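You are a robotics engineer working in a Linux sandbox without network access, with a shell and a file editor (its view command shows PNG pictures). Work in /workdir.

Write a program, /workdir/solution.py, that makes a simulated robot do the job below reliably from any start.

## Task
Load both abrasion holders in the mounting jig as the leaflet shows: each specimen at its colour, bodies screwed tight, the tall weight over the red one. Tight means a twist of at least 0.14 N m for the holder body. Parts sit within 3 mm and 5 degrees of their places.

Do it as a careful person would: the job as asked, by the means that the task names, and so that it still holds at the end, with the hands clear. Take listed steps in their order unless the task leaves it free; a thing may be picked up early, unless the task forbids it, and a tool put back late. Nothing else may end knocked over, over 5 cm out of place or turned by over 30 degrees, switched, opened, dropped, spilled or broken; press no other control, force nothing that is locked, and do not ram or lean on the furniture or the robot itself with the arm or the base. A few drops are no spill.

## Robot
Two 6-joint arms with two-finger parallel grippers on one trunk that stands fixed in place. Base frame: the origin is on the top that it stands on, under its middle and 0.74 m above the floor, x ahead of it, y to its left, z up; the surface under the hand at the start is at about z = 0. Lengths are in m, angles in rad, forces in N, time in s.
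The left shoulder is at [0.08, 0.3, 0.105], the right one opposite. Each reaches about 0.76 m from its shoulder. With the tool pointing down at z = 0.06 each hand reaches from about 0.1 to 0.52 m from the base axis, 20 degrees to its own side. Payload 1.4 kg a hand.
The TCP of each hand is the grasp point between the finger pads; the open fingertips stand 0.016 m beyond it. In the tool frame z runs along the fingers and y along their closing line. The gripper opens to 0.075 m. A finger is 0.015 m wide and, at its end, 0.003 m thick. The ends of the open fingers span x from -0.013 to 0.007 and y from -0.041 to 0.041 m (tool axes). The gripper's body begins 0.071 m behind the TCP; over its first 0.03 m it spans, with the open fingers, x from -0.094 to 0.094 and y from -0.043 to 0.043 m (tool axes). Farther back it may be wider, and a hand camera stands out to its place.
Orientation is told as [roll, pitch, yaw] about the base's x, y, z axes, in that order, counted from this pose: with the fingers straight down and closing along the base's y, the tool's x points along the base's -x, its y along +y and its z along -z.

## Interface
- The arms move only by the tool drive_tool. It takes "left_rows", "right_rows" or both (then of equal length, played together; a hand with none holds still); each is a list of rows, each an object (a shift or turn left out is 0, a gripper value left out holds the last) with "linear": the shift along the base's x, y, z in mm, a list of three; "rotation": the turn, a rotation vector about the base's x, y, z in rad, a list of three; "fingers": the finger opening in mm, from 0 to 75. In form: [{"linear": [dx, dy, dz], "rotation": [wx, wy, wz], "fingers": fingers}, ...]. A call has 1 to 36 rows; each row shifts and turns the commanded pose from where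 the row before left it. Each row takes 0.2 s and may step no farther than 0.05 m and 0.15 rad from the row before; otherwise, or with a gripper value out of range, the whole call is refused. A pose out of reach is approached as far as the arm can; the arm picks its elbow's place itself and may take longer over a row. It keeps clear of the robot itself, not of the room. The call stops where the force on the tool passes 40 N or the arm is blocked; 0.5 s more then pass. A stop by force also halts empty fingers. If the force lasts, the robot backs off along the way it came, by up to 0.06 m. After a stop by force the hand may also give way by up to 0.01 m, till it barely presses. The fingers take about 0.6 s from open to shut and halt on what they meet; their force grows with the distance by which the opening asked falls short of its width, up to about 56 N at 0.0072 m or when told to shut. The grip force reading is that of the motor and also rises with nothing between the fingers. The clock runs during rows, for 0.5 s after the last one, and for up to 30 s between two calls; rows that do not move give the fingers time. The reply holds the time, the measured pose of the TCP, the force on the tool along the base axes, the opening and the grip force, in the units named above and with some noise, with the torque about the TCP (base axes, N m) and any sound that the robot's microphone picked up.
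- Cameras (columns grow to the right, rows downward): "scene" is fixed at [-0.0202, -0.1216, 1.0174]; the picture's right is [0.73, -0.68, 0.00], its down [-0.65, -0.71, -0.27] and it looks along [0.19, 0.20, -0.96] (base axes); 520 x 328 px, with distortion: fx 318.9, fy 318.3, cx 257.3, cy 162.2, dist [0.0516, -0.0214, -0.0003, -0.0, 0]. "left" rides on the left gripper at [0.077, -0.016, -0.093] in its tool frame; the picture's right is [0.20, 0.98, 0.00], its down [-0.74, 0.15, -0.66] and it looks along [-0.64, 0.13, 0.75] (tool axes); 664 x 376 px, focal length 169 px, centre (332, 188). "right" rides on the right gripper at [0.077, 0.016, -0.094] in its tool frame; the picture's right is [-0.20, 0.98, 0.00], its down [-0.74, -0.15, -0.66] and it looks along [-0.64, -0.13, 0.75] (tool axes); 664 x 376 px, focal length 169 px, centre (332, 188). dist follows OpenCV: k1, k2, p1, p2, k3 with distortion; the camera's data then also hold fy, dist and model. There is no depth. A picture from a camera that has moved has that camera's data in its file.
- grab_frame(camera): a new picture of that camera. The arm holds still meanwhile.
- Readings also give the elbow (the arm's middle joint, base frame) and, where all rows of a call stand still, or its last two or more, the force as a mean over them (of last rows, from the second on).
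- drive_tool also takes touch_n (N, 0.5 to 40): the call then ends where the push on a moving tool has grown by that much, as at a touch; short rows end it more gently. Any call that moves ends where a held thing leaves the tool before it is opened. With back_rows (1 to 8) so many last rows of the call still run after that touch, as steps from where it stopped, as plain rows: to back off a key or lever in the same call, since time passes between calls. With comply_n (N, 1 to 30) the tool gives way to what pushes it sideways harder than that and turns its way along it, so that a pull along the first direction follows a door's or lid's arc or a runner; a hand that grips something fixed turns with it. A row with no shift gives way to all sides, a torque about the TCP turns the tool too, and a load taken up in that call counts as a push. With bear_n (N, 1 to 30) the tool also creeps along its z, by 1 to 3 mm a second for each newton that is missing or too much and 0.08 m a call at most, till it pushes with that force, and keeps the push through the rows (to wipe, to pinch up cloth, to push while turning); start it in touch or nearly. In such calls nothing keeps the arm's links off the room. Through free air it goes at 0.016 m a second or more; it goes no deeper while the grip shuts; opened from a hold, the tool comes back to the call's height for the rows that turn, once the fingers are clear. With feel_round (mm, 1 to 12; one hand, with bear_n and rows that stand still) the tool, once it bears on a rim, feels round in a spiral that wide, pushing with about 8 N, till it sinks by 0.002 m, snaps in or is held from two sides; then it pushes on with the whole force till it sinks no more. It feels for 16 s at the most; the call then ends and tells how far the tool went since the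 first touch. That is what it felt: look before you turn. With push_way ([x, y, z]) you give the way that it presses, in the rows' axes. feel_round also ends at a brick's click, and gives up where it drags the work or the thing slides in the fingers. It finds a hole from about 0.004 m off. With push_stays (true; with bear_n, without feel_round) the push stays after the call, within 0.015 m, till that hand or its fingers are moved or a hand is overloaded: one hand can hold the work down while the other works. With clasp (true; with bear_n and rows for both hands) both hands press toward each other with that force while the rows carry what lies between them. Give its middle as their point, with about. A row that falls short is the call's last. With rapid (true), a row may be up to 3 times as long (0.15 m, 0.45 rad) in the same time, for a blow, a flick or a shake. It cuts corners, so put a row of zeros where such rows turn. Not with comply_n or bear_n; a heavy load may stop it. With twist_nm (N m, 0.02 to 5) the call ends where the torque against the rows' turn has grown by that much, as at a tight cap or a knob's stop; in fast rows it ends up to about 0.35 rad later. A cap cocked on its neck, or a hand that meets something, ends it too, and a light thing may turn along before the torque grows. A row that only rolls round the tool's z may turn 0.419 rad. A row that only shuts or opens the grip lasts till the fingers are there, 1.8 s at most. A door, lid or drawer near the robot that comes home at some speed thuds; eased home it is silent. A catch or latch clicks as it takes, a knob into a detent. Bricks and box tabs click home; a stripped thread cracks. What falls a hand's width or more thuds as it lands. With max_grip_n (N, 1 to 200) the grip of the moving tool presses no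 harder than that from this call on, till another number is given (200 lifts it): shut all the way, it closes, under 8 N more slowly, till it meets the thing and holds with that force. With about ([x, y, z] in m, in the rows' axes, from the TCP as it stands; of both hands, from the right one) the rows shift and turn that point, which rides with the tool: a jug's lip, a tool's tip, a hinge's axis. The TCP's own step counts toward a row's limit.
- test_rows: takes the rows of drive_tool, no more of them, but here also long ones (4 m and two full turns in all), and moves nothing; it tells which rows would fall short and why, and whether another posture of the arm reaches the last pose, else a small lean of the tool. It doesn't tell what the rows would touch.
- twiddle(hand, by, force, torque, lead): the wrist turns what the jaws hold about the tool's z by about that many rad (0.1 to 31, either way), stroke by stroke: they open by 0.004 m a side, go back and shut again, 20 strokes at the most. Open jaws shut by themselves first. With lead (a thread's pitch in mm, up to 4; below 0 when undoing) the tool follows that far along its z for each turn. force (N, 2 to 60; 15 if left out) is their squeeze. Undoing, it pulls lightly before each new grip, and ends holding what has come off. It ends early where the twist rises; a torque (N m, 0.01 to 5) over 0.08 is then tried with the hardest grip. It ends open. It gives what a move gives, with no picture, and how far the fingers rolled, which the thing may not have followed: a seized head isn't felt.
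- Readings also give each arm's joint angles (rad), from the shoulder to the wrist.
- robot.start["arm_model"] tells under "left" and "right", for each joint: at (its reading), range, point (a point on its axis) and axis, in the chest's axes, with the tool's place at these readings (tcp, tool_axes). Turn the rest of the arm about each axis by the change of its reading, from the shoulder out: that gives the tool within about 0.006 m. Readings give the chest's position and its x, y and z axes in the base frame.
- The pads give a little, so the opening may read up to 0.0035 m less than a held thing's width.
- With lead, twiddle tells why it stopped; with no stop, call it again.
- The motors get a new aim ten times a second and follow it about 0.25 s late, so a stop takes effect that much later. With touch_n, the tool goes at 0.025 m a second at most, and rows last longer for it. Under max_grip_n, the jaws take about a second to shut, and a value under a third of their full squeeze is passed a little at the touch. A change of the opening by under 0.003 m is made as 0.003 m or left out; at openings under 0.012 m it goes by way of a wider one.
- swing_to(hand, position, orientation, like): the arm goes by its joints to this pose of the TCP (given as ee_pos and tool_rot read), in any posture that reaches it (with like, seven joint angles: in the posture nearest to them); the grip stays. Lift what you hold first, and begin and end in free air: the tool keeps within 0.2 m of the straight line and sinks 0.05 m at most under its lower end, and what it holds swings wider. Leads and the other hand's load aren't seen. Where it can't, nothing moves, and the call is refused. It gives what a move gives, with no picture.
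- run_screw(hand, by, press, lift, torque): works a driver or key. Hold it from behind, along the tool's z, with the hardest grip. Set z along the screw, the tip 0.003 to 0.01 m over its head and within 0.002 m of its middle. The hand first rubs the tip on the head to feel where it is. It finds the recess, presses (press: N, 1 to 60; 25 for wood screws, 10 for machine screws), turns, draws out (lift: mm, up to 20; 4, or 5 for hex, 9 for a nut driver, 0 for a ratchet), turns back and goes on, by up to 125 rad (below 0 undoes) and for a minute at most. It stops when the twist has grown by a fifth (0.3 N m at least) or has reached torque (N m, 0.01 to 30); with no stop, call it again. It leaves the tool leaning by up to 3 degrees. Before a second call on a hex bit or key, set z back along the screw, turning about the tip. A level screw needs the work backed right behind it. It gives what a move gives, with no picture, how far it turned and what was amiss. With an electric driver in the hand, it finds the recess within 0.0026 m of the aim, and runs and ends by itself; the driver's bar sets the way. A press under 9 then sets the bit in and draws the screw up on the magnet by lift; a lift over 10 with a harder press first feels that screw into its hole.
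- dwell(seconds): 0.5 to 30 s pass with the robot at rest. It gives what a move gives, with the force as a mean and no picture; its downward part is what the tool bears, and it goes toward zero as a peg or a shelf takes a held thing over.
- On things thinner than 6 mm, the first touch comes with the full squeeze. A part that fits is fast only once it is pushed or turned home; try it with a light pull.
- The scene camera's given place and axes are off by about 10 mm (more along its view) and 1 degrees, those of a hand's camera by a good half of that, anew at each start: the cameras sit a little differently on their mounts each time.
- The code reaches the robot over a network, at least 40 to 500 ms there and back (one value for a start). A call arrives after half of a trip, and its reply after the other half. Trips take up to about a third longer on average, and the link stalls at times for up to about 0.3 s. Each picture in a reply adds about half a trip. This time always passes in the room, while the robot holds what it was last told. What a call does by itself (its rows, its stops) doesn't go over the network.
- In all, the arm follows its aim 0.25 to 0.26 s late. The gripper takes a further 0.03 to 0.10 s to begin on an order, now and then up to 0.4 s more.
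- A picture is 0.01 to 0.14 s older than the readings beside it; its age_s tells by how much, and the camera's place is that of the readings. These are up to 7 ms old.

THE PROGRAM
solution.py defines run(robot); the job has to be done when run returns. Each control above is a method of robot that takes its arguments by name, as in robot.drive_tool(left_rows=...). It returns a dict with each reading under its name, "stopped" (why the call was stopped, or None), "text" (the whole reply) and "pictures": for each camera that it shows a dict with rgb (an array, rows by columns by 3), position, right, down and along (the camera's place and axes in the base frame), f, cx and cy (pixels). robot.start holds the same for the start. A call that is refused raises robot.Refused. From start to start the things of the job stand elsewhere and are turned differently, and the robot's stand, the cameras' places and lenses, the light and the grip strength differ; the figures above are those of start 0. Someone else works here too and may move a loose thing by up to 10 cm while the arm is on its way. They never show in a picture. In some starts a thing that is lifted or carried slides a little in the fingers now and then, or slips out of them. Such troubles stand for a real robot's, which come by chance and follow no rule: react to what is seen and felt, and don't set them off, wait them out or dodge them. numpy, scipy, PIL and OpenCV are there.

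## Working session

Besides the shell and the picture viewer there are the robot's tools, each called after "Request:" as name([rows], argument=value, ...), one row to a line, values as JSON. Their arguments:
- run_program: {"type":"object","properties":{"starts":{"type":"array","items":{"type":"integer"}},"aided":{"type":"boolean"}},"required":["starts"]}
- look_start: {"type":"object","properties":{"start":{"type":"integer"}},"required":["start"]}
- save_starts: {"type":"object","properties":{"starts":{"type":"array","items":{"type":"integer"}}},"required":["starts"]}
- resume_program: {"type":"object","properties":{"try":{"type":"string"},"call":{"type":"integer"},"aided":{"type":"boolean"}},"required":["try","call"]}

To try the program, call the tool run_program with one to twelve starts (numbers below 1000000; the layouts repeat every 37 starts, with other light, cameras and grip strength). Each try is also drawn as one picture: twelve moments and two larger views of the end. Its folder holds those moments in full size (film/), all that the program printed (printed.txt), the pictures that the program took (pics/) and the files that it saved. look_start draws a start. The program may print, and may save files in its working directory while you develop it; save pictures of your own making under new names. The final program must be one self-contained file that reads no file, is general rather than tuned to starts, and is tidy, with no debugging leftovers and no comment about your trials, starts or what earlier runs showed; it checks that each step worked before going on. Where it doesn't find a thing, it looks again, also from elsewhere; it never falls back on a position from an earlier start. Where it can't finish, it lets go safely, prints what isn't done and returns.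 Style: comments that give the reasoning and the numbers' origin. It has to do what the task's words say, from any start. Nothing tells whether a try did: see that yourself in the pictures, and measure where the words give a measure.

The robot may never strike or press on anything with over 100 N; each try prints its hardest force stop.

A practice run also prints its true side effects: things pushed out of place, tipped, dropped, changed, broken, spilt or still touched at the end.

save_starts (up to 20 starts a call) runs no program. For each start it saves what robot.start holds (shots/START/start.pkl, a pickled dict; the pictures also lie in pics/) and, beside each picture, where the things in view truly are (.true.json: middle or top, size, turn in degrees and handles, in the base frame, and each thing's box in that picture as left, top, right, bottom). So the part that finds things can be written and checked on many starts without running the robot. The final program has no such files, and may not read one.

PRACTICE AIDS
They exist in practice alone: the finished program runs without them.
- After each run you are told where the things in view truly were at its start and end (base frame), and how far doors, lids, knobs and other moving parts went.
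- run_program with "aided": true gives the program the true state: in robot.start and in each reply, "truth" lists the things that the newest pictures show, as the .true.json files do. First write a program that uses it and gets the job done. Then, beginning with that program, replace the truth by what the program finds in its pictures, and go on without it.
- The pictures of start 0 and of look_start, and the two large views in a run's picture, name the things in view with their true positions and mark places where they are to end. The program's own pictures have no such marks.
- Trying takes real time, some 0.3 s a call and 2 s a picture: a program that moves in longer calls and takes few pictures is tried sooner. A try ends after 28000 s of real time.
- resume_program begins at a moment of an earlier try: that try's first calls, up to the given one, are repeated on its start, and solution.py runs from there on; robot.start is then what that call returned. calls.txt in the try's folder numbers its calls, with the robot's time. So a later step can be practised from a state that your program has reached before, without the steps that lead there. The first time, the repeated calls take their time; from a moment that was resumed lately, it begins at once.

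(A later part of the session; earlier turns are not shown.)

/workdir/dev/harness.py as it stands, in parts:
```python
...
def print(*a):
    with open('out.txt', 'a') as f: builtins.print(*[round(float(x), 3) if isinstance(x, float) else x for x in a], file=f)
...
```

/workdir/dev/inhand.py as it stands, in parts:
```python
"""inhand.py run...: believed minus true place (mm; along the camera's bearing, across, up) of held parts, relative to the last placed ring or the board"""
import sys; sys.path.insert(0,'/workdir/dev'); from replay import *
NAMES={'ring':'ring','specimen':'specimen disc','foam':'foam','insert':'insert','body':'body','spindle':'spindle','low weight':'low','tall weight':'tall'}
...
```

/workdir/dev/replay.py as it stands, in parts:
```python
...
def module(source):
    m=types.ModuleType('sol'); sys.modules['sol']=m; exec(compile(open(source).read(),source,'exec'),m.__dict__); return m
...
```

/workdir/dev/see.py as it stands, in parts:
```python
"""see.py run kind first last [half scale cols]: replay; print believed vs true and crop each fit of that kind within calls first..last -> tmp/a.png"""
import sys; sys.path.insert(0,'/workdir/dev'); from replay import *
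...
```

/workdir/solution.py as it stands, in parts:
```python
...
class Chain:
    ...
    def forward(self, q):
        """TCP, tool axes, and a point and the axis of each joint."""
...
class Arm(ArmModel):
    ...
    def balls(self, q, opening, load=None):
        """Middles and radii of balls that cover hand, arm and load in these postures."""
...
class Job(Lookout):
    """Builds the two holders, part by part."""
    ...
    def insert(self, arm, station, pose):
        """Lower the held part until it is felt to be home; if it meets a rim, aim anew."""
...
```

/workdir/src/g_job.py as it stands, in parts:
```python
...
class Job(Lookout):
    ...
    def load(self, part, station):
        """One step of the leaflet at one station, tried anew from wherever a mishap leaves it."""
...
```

```bash
cd /workdir; cut -c1-700 runs/025_start9/out.txt; awk '/== ck 80/,/ring: /' runs/024_start6/out.txt | head -30; python - <<'EOF'
import pickle,re,collections
out=pickle.load(open('/workdir/runs/025_start9/map.pkl','rb'))
print(collections.Counter(re.sub(r'-?[\d.]+','#',t)[:260] for q,t in out).most_common(8))
EOF
```

```text
{'stopped': None, 'text': 'every row is in reach', 'every row is in reach': '', 'truth': [{'name': 'holder ring', 'centre': [0.418, 0.109, 0.008], 'size': [0.05, 0.058, 0.016], 'yaw': -167.0, 'tilt': 0, 'foot_top_z': [0.0, 0.016]}, {'name': 'blue specimen disc', 'centre': [0.3, 0.353, 0.021], 'size': [0.038, 0.038, 0.002], 'yaw': -85.0, 'tilt': 0, 'foot_top_z': [0.02, 0.022]}, {'name': 'foam disc', 'centre': [0.36, 0.358, 0.022], 'size': [0.038, 0.038, 0.003], 'yaw': -85.0, 'tilt': 0, 'foot_top_z': [0.02, 0.023]}, {'name': 'holder insert', 'centre': [0.357, -0.187, 0.01], 'size': [0.038, 0.038, 0.02], 'yaw': -145.0, 'tilt': 0, 'foot_top_z': [0.0, 0.02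]}, {'name': 'holder spindle', 'centre': 
{'stopped': None, 'text': 'every row is in reach', 'every row is in reach': '', 'truth': [{'name': 'holder ring', 'centre': [0.418, 0.109, 0.008], 'size': [0.05, 0.058, 0.016], 'yaw': -167.0, 'tilt': 0, 'foot_top_z': [0.0, 0.016]}, {'name': 'blue specimen disc', 'centre': [0.3, 0.353, 0.021], 'size': [0.038, 0.038, 0.002], 'yaw': -85.0, 'tilt': 0, 'foot_top_z': [0.02, 0.022]}, {'name': 'foam disc', 'centre': [0.36, 0.358, 0.022], 'size': [0.038, 0.038, 0.003], 'yaw': -85.0, 'tilt': 0, 'foot_top_z': [0.02, 0.023]}, {'name': 'holder insert', 'centre': [0.357, -0.187, 0.01], 'size': [0.038, 0.038, 0.02], 'yaw': -145.0, 'tilt': 0, 'foot_top_z': [0.0, 0.02]}, {'name': 'holder spindle', 'centre': 
{'stopped': None, 'text': 'every row is in reach', 'every row is in reach': '', 'truth': [{'name': 'holder ring', 'centre': [0.418, 0.109, 0.008], 'size': [0.05, 0.058, 0.016], 'yaw': -167.0, 'tilt': 0, 'foot_top_z': [0.0, 0.016]}, {'name': 'blue specimen disc', 'centre': [0.3, 0.353, 0.021], 'size': [0.038, 0.038, 0.002], 'yaw': -85.0, 'tilt': 0, 'foot_top_z': [0.02, 0.022]}, {'name': 'foam disc', 'centre': [0.36, 0.358, 0.022], 'size': [0.038, 0.038, 0.003], 'yaw': -85.0, 'tilt': 0, 'foot_top_z': [0.02, 0.023]}, {'name': 'holder insert', 'centre': [0.357, -0.187, 0.01], 'size': [0.038, 0.038, 0.02], 'yaw': -145.0, 'tilt': 0, 'foot_top_z': [0.0, 0.02]}, {'name': 'holder spindle', 'centre': 
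== ck 80 ('ring', 1)
  choose ring 1 left 0.627 take 0.563 tilt 0.0 None
      fit jig 0.84 174 3.2
      fit ring 1.22 158 0.8
      fit ring 1.18 158 2.3
      fit ring 1.04 152 5.0
      settle left [-0.4  6.9 -2.2 20.9  1.5 -9.9]
      settle left [ 0.1  5.7  0.4  7.6 -2.9 -9.1]
ring: the left arm was stopped: row 1 (row 1: the arm would meet the robot's body; short by 0.004 m and 0.017 rad)
[('every row is in reach', 550), ("left hand would fall short: row # (row #: the arm would meet the robot's body; short by # m and # rad; no clear posture reaches the last pose from here; it does with the tool turned by [#, #, #] rad about the base axes)", 115), ("left hand would fall short: row #, # (row #: the arm would meet the robot's body; short by # m and # rad; no clear posture reaches the last pose from here)", 86), ("left hand would fall short: row #, # (row #: the arm would meet the robot's body; short by # m and # rad; no clear posture reaches the last pose from here; it does with the tool turned by [#, #, #] rad about the base axes)", 53), ("left hand would fall short: row # (row #: the arm would meet the robot's body; short by # m and # rad; no clear posture reaches the last pose from here)", 44), ("left hand would fall short: row #, #, # (row #: the arm would meet the robot's body; short by # m and # rad; no clear posture reaches the last pose from here)", 16), ("left hand would fall short: row #, # (row #: the arm would meet the robot's body; short by # m and # rad; another posture of the arm reaches the last pose)", 15), ("left hand would fall short: row #, #, # (row #: the arm would meet the robot's body; short by # m and # rad; no clear posture reaches the last pose from here; it does with the tool turned by [#, #, #] rad about the base axes)", 12)]
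```

```bash
cd /workdir; cat > tmp/t1.py <<'EOF'
import sys; sys.path.insert(0,'/workdir/dev'); from replay import *
import re
G=module('/workdir/runs/025_start9/solution.py'); st,log=load('025_start9')
class R: start=st
job=G.Job(R()); arm=job.arms[0]
out=pickle.load(open('/workdir/runs/025_start9/map.pkl','rb'))
q=np.array([o[0] for o in out]); bad=np.array([bool(re.search(r'short: row [\d, ]*6 ',o[1])) for o in out]); ok=np.array(['every' in o[1] for o in out])
print(bad.sum(),ok.sum())
m,r=arm.balls(q,0.075)
mast=(np.hypot(m[...,0],m[...,1])-r)
ft=np.linalg.norm(m[...,:2]-arm.chain.foot[:2],axis=-1)-r
hand=r<0.045
own=np.maximum(ft-0.075,m[...,2]-0.17-r)[:,hand].min(1)
import matplotlib; matplotlib.use('Agg'); import matplotlib.pyplot as plt
f,a=plt.subplots(1,3,figsize=(15,5))
a[0].scatter(mast.min(1)[ok]*1e3,own[ok]*1e3,c='g',s=8); a[0].scatter(mast.min(1)[bad]*1e3,own[bad]*1e3,c='r',s=8); a[0].grid()
p,Rr,pts,ax=arm.chain.forward(q)
b=p+Rr@np.array([-0.044,0,-0.09])
a[1].scatter(*b[ok,:2].T,c='g',s=8); a[1].scatter(*b[bad,:2].T,c='r',s=8); a[1].set_aspect(1); a[1].grid()
w=pts[:,4]; a[2].scatter(*w[ok,:2].T,c='g',s=8); a[2].scatter(*w[bad,:2].T,c='r',s=8); a[2].set_aspect(1); a[2].grid()
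plt.tight_layout(); plt.savefig('tmp/a.png',dpi=80)
pickle.dump((q,ok,bad,p,Rr,pts),open('tmp/map.pkl','wb'))
EOF
python tmp/t1.py
```

```text
349 550Traceback (most recent call last):
  File "/workdir/tmp/t1.py", line 14, in <module>
    import matplotlib; matplotlib.use('Agg'); import matplotlib.pyplot as plt
    ^^^^^^^^^^^^^^^^^
ModuleNotFoundError: No module named 'matplotlib'
```

View /workdir/tmp/a.png

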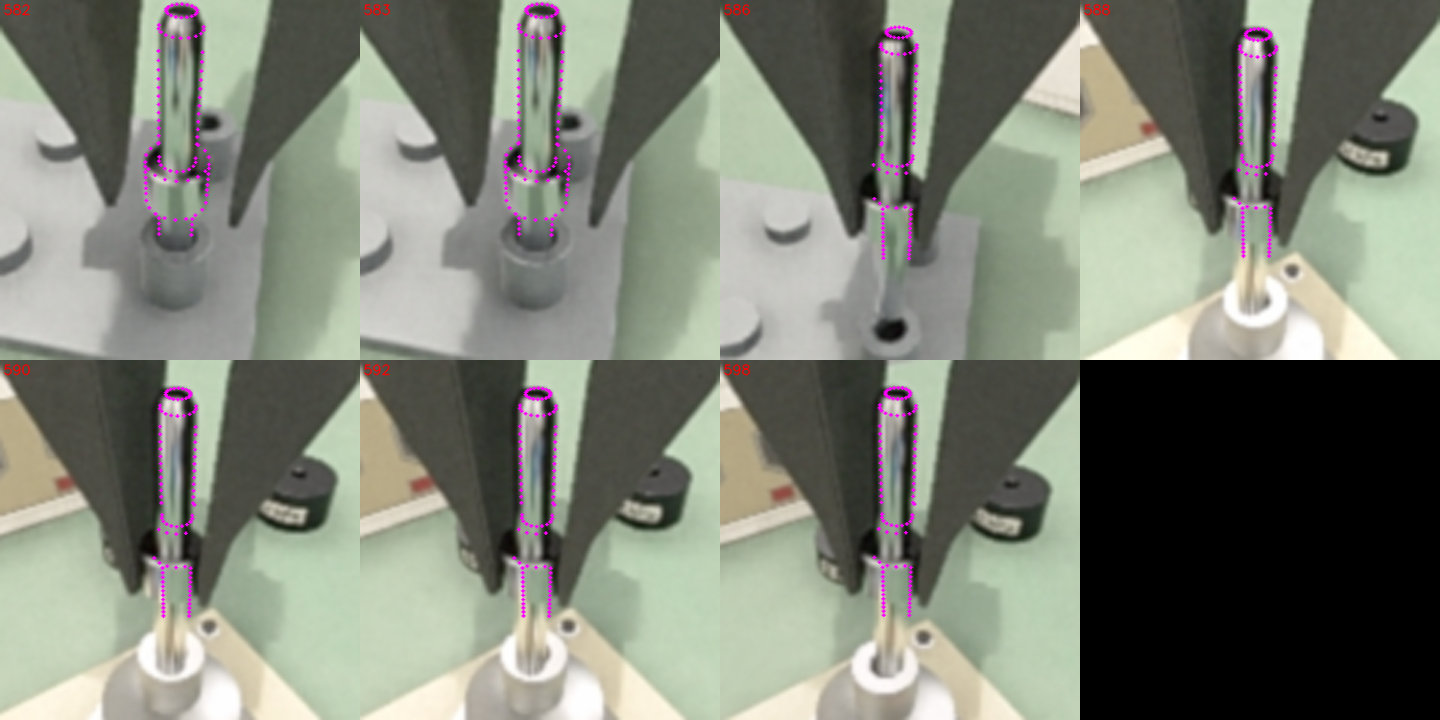

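```bash
cd /workdir; python - <<'EOF'
s=open('tmp/t1.py').read(); s=s[:s.index('import matplotlib')]
s+='''
p,Rr,pts,ax=arm.chain.forward(q); pickle.dump((q,ok,bad,p,Rr,pts,m,r),open('tmp/map.pkl','wb'))
A=mast.min(1)*1e3; B=own*1e3
print('rows: mast gap; cols own-foot gap', list(range(-60,100,15)))
for a in range(-30,130,10):
    print('%4d'%a,' '.join('%5s'%('%d/%d'%((bad&k).sum(),k.sum()) if k.sum() else '') for k in [(A>=a)&(A<a+10)&(B>=b)&(B<b+15) for b in range(-60,100,15)]))
k=bad&(A>60)&(B>0)
for i in np.flatnonzero(k)[:25]: print(q[i],p[i],round(A[i]),round(B[i]))
'''
open('tmp/t1.py','w').write(s)
EOF
python tmp/t1.py
```

```text
349 550
rows: mast gap; cols own-foot gap [-60, -45, -30, -15, 0, 15, 30, 45, 60, 75, 90]
 -30                                                         4/4   2/2
 -20                                                   3/3   3/3   3/3
 -10                                       5/5   2/2   4/4   2/2   7/9
   0                                 3/3   2/2   3/3         5/6 11/12
  10                                       1/2   3/3   2/4   6/7  8/10
  20                     1/1   1/1   1/1   3/3   3/4   5/7   5/8   1/1
  30                           1/3   1/2   2/2   3/5   4/8   2/4   2/4
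  40               2/3   1/3               1/3  1/12   2/5   1/3   0/3
  50                     1/1   0/1   2/5   1/3   4/7   0/2   0/3      
  60         1/1   2/2   1/3   1/5   0/5   0/8   2/3   0/3   0/1   0/2
  70         2/2         0/1   0/3  0/10   0/3   1/6   1/6         0/3
  80   1/1         6/8   0/2  4/11   0/6   0/5   1/4   0/3   0/4      
  90   1/1   3/4   1/4   2/7   4/8   0/6   1/6   0/2   0/2   0/7      
 100   1/1   2/2   3/3   4/7   1/5   0/7   0/1   0/4   0/2   0/5   0/2
 110         2/2   6/8   2/5   0/4   0/7   0/1   0/3   0/3   0/1   0/1
 120   1/1   4/4   2/5   2/4   2/2   0/4   0/3   0/4   0/2   0/2   0/1
[ 1.884 -0.385  2.53   0.997  1.571  0.905] [-0.013  0.185  0.027] 80 7
[ 2.232 -0.18   2.337  0.986  1.571 -1.063] [-0.026  0.128  0.039] 74 60
[ 1.371 -0.46   2.397  1.309  1.101 -1.799] [0.051 0.158 0.068] 97 4
[ 2.318 -0.358  2.372  1.128  1.571 -1.488] [-0.024  0.145  0.061] 94 35
[ 1.768 -0.368  2.485  1.025  1.571  0.762] [0.004 0.175 0.035] 70 14
[ 2.235 -0.201  2.388  0.955  1.571 -0.601] [-0.023  0.154  0.031] 90 7
[ 2.355 -0.066  2.38   1.108  2.243  2.003] [-0.014  0.123  0.022] 64 53
[ 1.238 -0.491  2.558  1.074  1.571 -1.648] [0.148 0.179 0.034] 128 1
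[ 2.269 -0.498  2.617  0.601  2.173  0.9  ] [-0.021  0.102  0.039] 82 50
[ 1.342 -0.401  2.516  1.027  1.571  1.322] [0.052 0.148 0.032] 99 14
[ 1.826 -0.371  2.469  1.218  1.122 -1.958] [-0.01   0.173  0.039] 92 6
[ 2.353 -0.323  2.291  1.06   2.283  1.398] [-0.03   0.102  0.088] 73 62
[ 1.288 -0.481  2.443  1.174  1.331 -1.547] [0.104 0.159 0.055] 104 9
[ 2.233 -0.206  2.235  1.112  1.571 -0.575] [-0.029  0.147  0.069] 85 13
[ 1.84  -0.43   2.507  1.065  1.571 -0.93 ] [0.06  0.168 0.038] 82 2
[ 2.162 -0.227  2.147  1.221  1.571 -0.97 ] [-0.014  0.125  0.094] 64 60
[ 1.271 -0.452  2.403  1.191  1.571  0.617] [0.071 0.179 0.067] 122 2
[ 1.876 -0.429  2.5    1.07   1.571  0.931] [-0.012  0.189  0.04 ] 84 2
```

```bash
cd /workdir; python - <<'EOF'
import pickle,numpy as np
np.set_printoptions(precision=2,suppress=True,linewidth=200)
q,ok,bad,p,R,pts,m,r=pickle.load(open('tmp/map.pkl','rb'))
foot=np.array([0.06,0.3,0]); rad=np.linalg.norm((p-foot)[:,:2],axis=1)
mast=(np.hypot(m[...,0],m[...,1])-r)
k=(rad<0.175)&(mast.min(1)>0.055)&(q[:,0]<2.1)
hand=r<0.045
# candidates: distance of balls from own axis below height h
ft=np.linalg.norm(m[...,:2]-foot[:2],axis=-1)
best=[]
for h in np.arange(0.05,0.25,0.01):
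  for kind in ('cyl','caps'):
    d=(np.maximum(ft-0.05,m[...,2]-h) if kind=='cyl' else np.hypot(ft,(m[...,2]-h).clip(0))-0.05)-r
    g=d[:,:-10].min(1)[k]; 
    e=[( ((g<t)!=bad[k]).sum(),t) for t in np.arange(-.03,.08,.002)]; best.append((min(e),round(h,2),kind))
print(k.sum(),bad[k].sum(),sorted(best)[:5])
d=(np.hypot(ft,(m[...,2]-0.11).clip(0))-r)[:,:-10]
for i in sorted(np.flatnonzero(k&(p[:,2]<0.075)),key=lambda i:d[i].min()):
    if 0.05<d[i].min()<0.11: print('BAD' if bad[i] else ' ok',q[i],'rad %.3f z %.3f'%(rad[i],p[i,2]),'gap %.0f'%(d[i].min()*1e3),((m[i,d[i].argmin()]-p[i])@R[i]*1e3).round())
EOF
```

```text
244 103 [((np.int64(29), np.float64(0.02600000000000005)), np.float64(0.07), 'caps'), ((np.int64(31), np.float64(0.022000000000000047)), np.float64(0.08), 'caps'), ((np.int64(31), np.float64(0.028000000000000053)), np.float64(0.06), 'caps'), ((np.int64(33), np.float64(0.018000000000000044)), np.float64(0.09), 'caps'), ((np.int64(33), np.float64(0.030000000000000054)), np.float64(0.05), 'caps')]
BAD [ 1.65 -0.42  2.46  1.11  1.57 -0.5 ] rad 0.121 z 0.050 gap 50 [  82.  -16. -102.]
BAD [ 1.81 -0.74  2.65  1.04  2.01  1.14] rad 0.126 z 0.035 gap 51 [ -7.  42. -90.]
BAD [ 0.76 -0.6   2.62  1.13  1.57  1.84] rad 0.136 z 0.032 gap 51 [-73.  42. -90.]
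BAD [ 1.91 -0.8   2.64  1.05  1.98  0.99] rad 0.125 z 0.043 gap 51 [ -7.  42. -90.]
BAD [ 1.27 -0.61  2.6   1.15  1.57  1.37] rad 0.117 z 0.036 gap 52 [-25.  50. -62.]
BAD [ 1.19 -0.57  2.44  1.38  1.79  2.02] rad 0.123 z 0.068 gap 54 [-63.  48. -48.]
BAD [ 1.09 -0.54  2.46  1.23  1.57  0.29] rad 0.093 z 0.064 gap 54 [  82.  -16. -102.]
BAD [ 1.95 -0.63  2.53  1.18  1.8   1.31] rad 0.120 z 0.049 gap 56 [ -7.  50. -62.]
BAD [ 1.81 -0.77  2.51  1.23  2.02  1.18] rad 0.119 z 0.072 gap 56 [ -7.  50. -62.]
BAD [ 1.73 -0.47  2.58  1.21  2.02  1.98] rad 0.120 z 0.024 gap 56 [-43.  50. -62.]
BAD [ 1.18 -0.61  2.49  1.26  1.57  1.74] rad 0.135 z 0.064 gap 57 [-61.  50. -62.]
BAD [ 1.09 -0.61  2.5   1.22  1.81  1.46] rad 0.122 z 0.055 gap 58 [ -6.  50. -62.]
BAD [ 1.53 -0.59  2.51  1.22  1.57  2.  ] rad 0.148 z 0.056 gap 59 [-61.  50. -62.]
BAD [ 1.3  -0.59  2.55  1.13  1.34 -1.36] rad 0.126 z 0.042 gap 62 [ -6. -50. -62.]
 ok [ 1.26 -0.22  2.38  0.98  1.57  0.12] rad 0.156 z 0.035 gap 63 [  82.  -16. -102.]
BAD [ 0.58 -0.54  2.58  1.1   1.57  1.86] rad 0.148 z 0.034 gap 63 [-73.  42. -90.]
BAD [ 1.1  -0.54  2.62  1.06  1.57 -1.56] rad 0.134 z 0.023 gap 63 [-43. -50. -62.]
BAD [ 1.29 -0.59  2.63  0.96  1.38 -0.94] rad 0.127 z 0.022 gap 64 [ -7. -42. -90.]
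BAD [ 1.93 -0.37  2.44  1.07  1.57  0.35] rad 0.128 z 0.046 gap 64 [  82.  -16. -102.]
BAD [ 0.52 -0.5   2.6   1.04  1.57  1.29] rad 0.130 z 0.024 gap 66 [ -7.  50. -62.]
BAD [ 1.93 -0.56  2.61  0.98  1.79  1.13] rad 0.132 z 0.022 gap 66 [ -7.  42. -90.]
 ok [ 1.13 -0.65  2.7   0.67  1.81  0.49] rad 0.168 z 0.020 gap 67 [  82.  -16. -102.]
 ok [ 0.88 -0.21  2.39  0.96  1.57 -0.44] rad 0.162 z 0.031 gap 67 [  82.  -16. -102.]
BAD [ 0.55 -0.47  2.57  1.04  1.57  1.07] rad 0.127 z 0.027 gap 67 [ -7.  50. -62.]
BAD [ 0.93 -0.48  2.54  1.08  1.57  1.04] rad 0.126 z 0.037 gap 68 [ -7.  50. -62.]
 ok [ 1.86 -0.65  2.56  1.13  2.28  1.4 ] rad 0.149 z 0.064 gap 68 [ -7.  42. -90.]
 ok [ 1.22 -0.44  2.57  0.83  1.41 -0.71] rad 0.158 z 0.020 gap 68 [  82.  -16. -102.]
BAD [ 1.16 -0.5   2.59  1.13  0.85 -1.69] rad 0.145 z 0.039 gap 68 [ -7. -42. -90.]
 ok [ 0.64 -0.14  2.38  0.9   1.57 -0.33] rad 0.171 z 0.021 gap 68 [  82.  -16. -102.]
 ok [ 1.34 -0.3   2.35  1.09  1.57 -0.46] rad 0.149 z 0.056 gap 68 [  82.  -16. -102.]
 ok [ 0.94 -0.51  2.59  1.07  1.57 -1.75] rad 0.148 z 0.030 gap 69 [-61. -50. -62.]
BAD [ 1.87 -0.56  2.59  0.99  1.36 -1.07] rad 0.133 z 0.027 gap 69 [ -7. -42. -90.]
BAD [ 1.78 -0.54  2.48  1.2   1.57 -1.96] rad 0.157 z 0.058 gap 69 [-61. -50. -62.]
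 ok [ 1.04 -0.38  2.41  1.11  1.57 -0.6 ] rad 0.135 z 0.054 gap 69 [  82.  -16. -102.]
 ok [ 0.84 -0.21  2.39  0.96  1.57  0.21] rad 0.158 z 0.032 gap 70 [  82.  -16. -102.]
BAD [ 1.92 -0.55  2.5   1.15  1.33 -1.43] rad 0.135 z 0.048 gap 71 [ -7. -50. -62.]
BAD [ 1.42 -0.55  2.43  1.25  1.57  0.42] rad 0.096 z 0.071 gap 71 [  82.  -16. -102.]
 ok [ 1.03 -0.46  2.49  1.11  1.57 -0.85] rad 0.124 z 0.046 gap 73 [ -7. -50. -62.]
 ok [ 0.12 -0.66  2.59  1.01  0.87 -1.27] rad 0.159 z 0.057 gap 74 [ -7. -42. -90.]
BAD [ 1.24 -0.49  2.56  1.07  1.57 -1.65] rad 0.150 z 0.034 gap 76 [-61. -50. -62.]
 ok [ 0.65 -0.25  2.27  1.12  1.57  0.04] rad 0.159 z 0.068 gap 76 [  82.  -16. -102.]
 ok [ 2.06 -0.5   2.49  1.15  1.57 -1.99] rad 0.165 z 0.052 gap 76 [-61. -50. -62.]
 ok [ 2.03 -0.59  2.6   0.99  2.28  1.36] rad 0.162 z 0.047 gap 77 [ -7.  42. -90.]
BAD [ 1.84 -0.43  2.51  1.07  1.57 -0.93] rad 0.132 z 0.038 gap 77 [ -7. -50. -62.]
BAD [ 1.88 -0.43  2.5   1.07  1.57  0.93] rad 0.132 z 0.040 gap 78 [ -6.  50. -62.]
 ok [ 0.95 -0.38  2.49  1.03  1.57  0.52] rad 0.128 z 0.036 gap 79 [  82.  -16. -102.]
 ok [ 0.76 -0.23  2.24  1.13  1.57 -0.22] rad 0.165 z 0.071 gap 79 [  82.  -16. -102.]
 ok [ 0.62 -0.61  2.68  0.67  1.84  0.57] rad 0.173 z 0.020 gap 79 [  82.  -16. -102.]
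 ok [ 0.68 -0.48  2.56  0.98  1.34 -1.25] rad 0.146 z 0.025 gap 81 [ -7. -42. -90.]
BAD [ 1.83 -0.37  2.47  1.22  1.12 -1.96] rad 0.145 z 0.039 gap 81 [-43. -50. -62.]
BAD [ 1.37 -0.46  2.4   1.31  1.1  -1.8 ] rad 0.142 z 0.068 gap 81 [ -6. -50. -62.]
 ok [ 0.25 -0.62  2.68  0.82  0.89 -1.17] rad 0.170 z 0.032 gap 82 [ -7. -42. -90.]
 ok [ 1.06 -0.42  2.55  1.02  1.57  1.92] rad 0.172 z 0.028 gap 82 [-73.  42. -90.]
BAD [ 1.88 -0.39  2.53  1.    1.57  0.91] rad 0.136 z 0.027 gap 82 [ -7.  42. -90.]
 ok [ 1.56 -0.26  2.34  1.07  1.57 -0.57] rad 0.159 z 0.054 gap 83 [  82.  -16. -102.]
 ok [ 1.12 -0.42  2.43  1.13  1.57  0.52] rad 0.123 z 0.055 gap 83 [  82.  -16. -102.]
 ok [ 1.61 -0.36  2.47  1.26  0.88 -1.91] rad 0.152 z 0.052 gap 83 [ -6. -50. -62.]
BAD [ 1.29 -0.48  2.44  1.17  1.33 -1.55] rad 0.148 z 0.055 gap 85 [ -6. -50. -62.]
 ok [ 1.73 -0.46  2.45  1.15  1.57 -1.79] rad 0.166 z 0.056 gap 85 [-61. -50. -62.]
BAD [ 1.27 -0.45  2.4   1.19  1.57  0.62] rad 0.121 z 0.067 gap 85 [ -5.  48. -48.]
 ok [ 1.63 -0.5   2.46  0.99  1.71  0.58] rad 0.154 z 0.057 gap 86 [  82.  -16. -102.]
 ok [ 0.52 -0.33  2.42  1.31  0.89 -1.97] rad 0.154 z 0.060 gap 88 [ -6. -50. -62.]
BAD [ 1.34 -0.4   2.52  1.03  1.57  1.32] rad 0.153 z 0.032 gap 89 [ -6.  50. -62.]
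BAD [ 1.77 -0.37  2.48  1.03  1.57  0.76] rad 0.137 z 0.035 gap 90 [ -7.  42. -90.]
BAD [ 1.39 -0.36  2.5   1.08  1.8   1.85] rad 0.161 z 0.026 gap 91 [-61.  50. -62.]
 ok [ 0.58 -0.41  2.51  1.08  0.85 -1.64] rad 0.168 z 0.047 gap 92 [ -7. -42. -90.]
 ok [ 0.95 -0.48  2.48  1.07  1.1  -1.42] rad 0.161 z 0.050 gap 92 [ -7. -42. -90.]
 ok [ 1.82 -0.39  2.43  1.1   1.57  1.18] rad 0.154 z 0.051 gap 92 [ -6.  50. -62.]
 ok [ 0.87 -0.45  2.46  1.06  1.34 -1.31] rad 0.157 z 0.046 gap 93 [ -6. -50. -62.]
 ok [ 1.5  -0.59  2.48  1.03  2.    1.06] rad 0.162 z 0.065 gap 93 [ -7.  42. -90.]
 ok [ 0.41 -0.5   2.4   1.18  1.1  -1.42] rad 0.159 z 0.074 gap 93 [ -6. -50. -62.]
 ok [ 1.29 -0.44  2.4   1.19  1.33 -1.64] rad 0.157 z 0.059 gap 94 [-25. -50. -62.]
 ok [ 1.63 -0.4   2.41  1.13  1.57 -1.23] rad 0.156 z 0.057 gap 94 [ -6. -50. -62.]
 ok [ 0.57 -0.54  2.47  1.04  1.12 -1.18] rad 0.164 z 0.062 gap 94 [ -7. -42. -90.]
 ok [ 1.24 -0.44  2.44  1.18  2.29  1.63] rad 0.168 z 0.068 gap 94 [ -7.  42. -90.]
 ok [ 0.95 -0.38  2.58  0.93  2.29  1.56] rad 0.174 z 0.026 gap 95 [ -7.  42. -90.]
 ok [ 1.91 -0.42  2.36  1.26  1.09 -1.7 ] rad 0.159 z 0.071 gap 96 [ -7. -50. -62.]
 ok [ 1.81 -0.43  2.44  1.09  1.34 -1.34] rad 0.160 z 0.051 gap 96 [ -7. -50. -62.]
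 ok [ 1.8  -0.33  2.49  0.98  1.57  1.14] rad 0.159 z 0.029 gap 98 [ -6.  50. -62.]
 ok [ 0.7  -0.3   2.46  0.98  1.57  0.62] rad 0.145 z 0.030 gap 99 [  82.  -16. -102.]
 ok [ 1.29 -0.33  2.48  0.99  1.57 -1.12] rad 0.159 z 0.031 gap 99 [ -7. -50. -62.]
 ok [ 1.03 -0.42  2.53  0.92  2.04  1.32] rad 0.174 z 0.032 gap 101 [ -7.  42. -90.]
 ok [ 1.07 -0.32  2.51  0.95  1.57  1.32] rad 0.166 z 0.021 gap 102 [ -7.  50. -62.]
 ok [ 0.76 -0.19  2.26  1.07  1.57  0.36] rad 0.173 z 0.059 gap 103 [  82.  -16. -102.]
 ok [ 0.64 -0.3   2.45  0.99  1.57  0.75] rad 0.151 z 0.033 gap 104 [ -7.  42. -90.]
 ok [ 1.83 -0.36  2.33  1.28  1.1  -1.8 ] rad 0.165 z 0.071 gap 104 [ -7. -50. -62.]
 ok [ 1.16 -0.44  2.39  1.06  1.36 -1.04] rad 0.165 z 0.062 gap 106 [ -7. -50. -62.]
 ok [ 0.32 -0.33  2.43  1.04  1.57  1.29] rad 0.170 z 0.043 gap 107 [ -7.  50. -62.]
 ok [ 1.13 -0.33  2.32  1.15  1.57 -0.98] rad 0.161 z 0.070 gap 108 [ -7. -50. -62.]
 ok [ 0.9  -0.26  2.46  0.95  1.57 -1.  ] rad 0.165 z 0.025 gap 109 [ -7. -42. -90.]
 ok [ 0.85 -0.38  2.33  1.19  1.57  1.44] rad 0.172 z 0.074 gap 110 [-25.  50. -62.]
 ok [ 1.35 -0.35  2.47  0.94  1.34 -1.23] rad 0.175 z 0.031 gap 110 [ -7. -42. -90.]
```

```bash
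cd /workdir; ls; wc -l src/*
```

```text
dev
pics
runs
shots
solution.py
src
start0
tmp
   251 src/a_base.py
   197 src/b_shapes.py
   291 src/c_vision.py
   232 src/d_scene.py
   193 src/e_arm.py
   147 src/f_plan.py
   625 src/g_job.py
  1936 total
```

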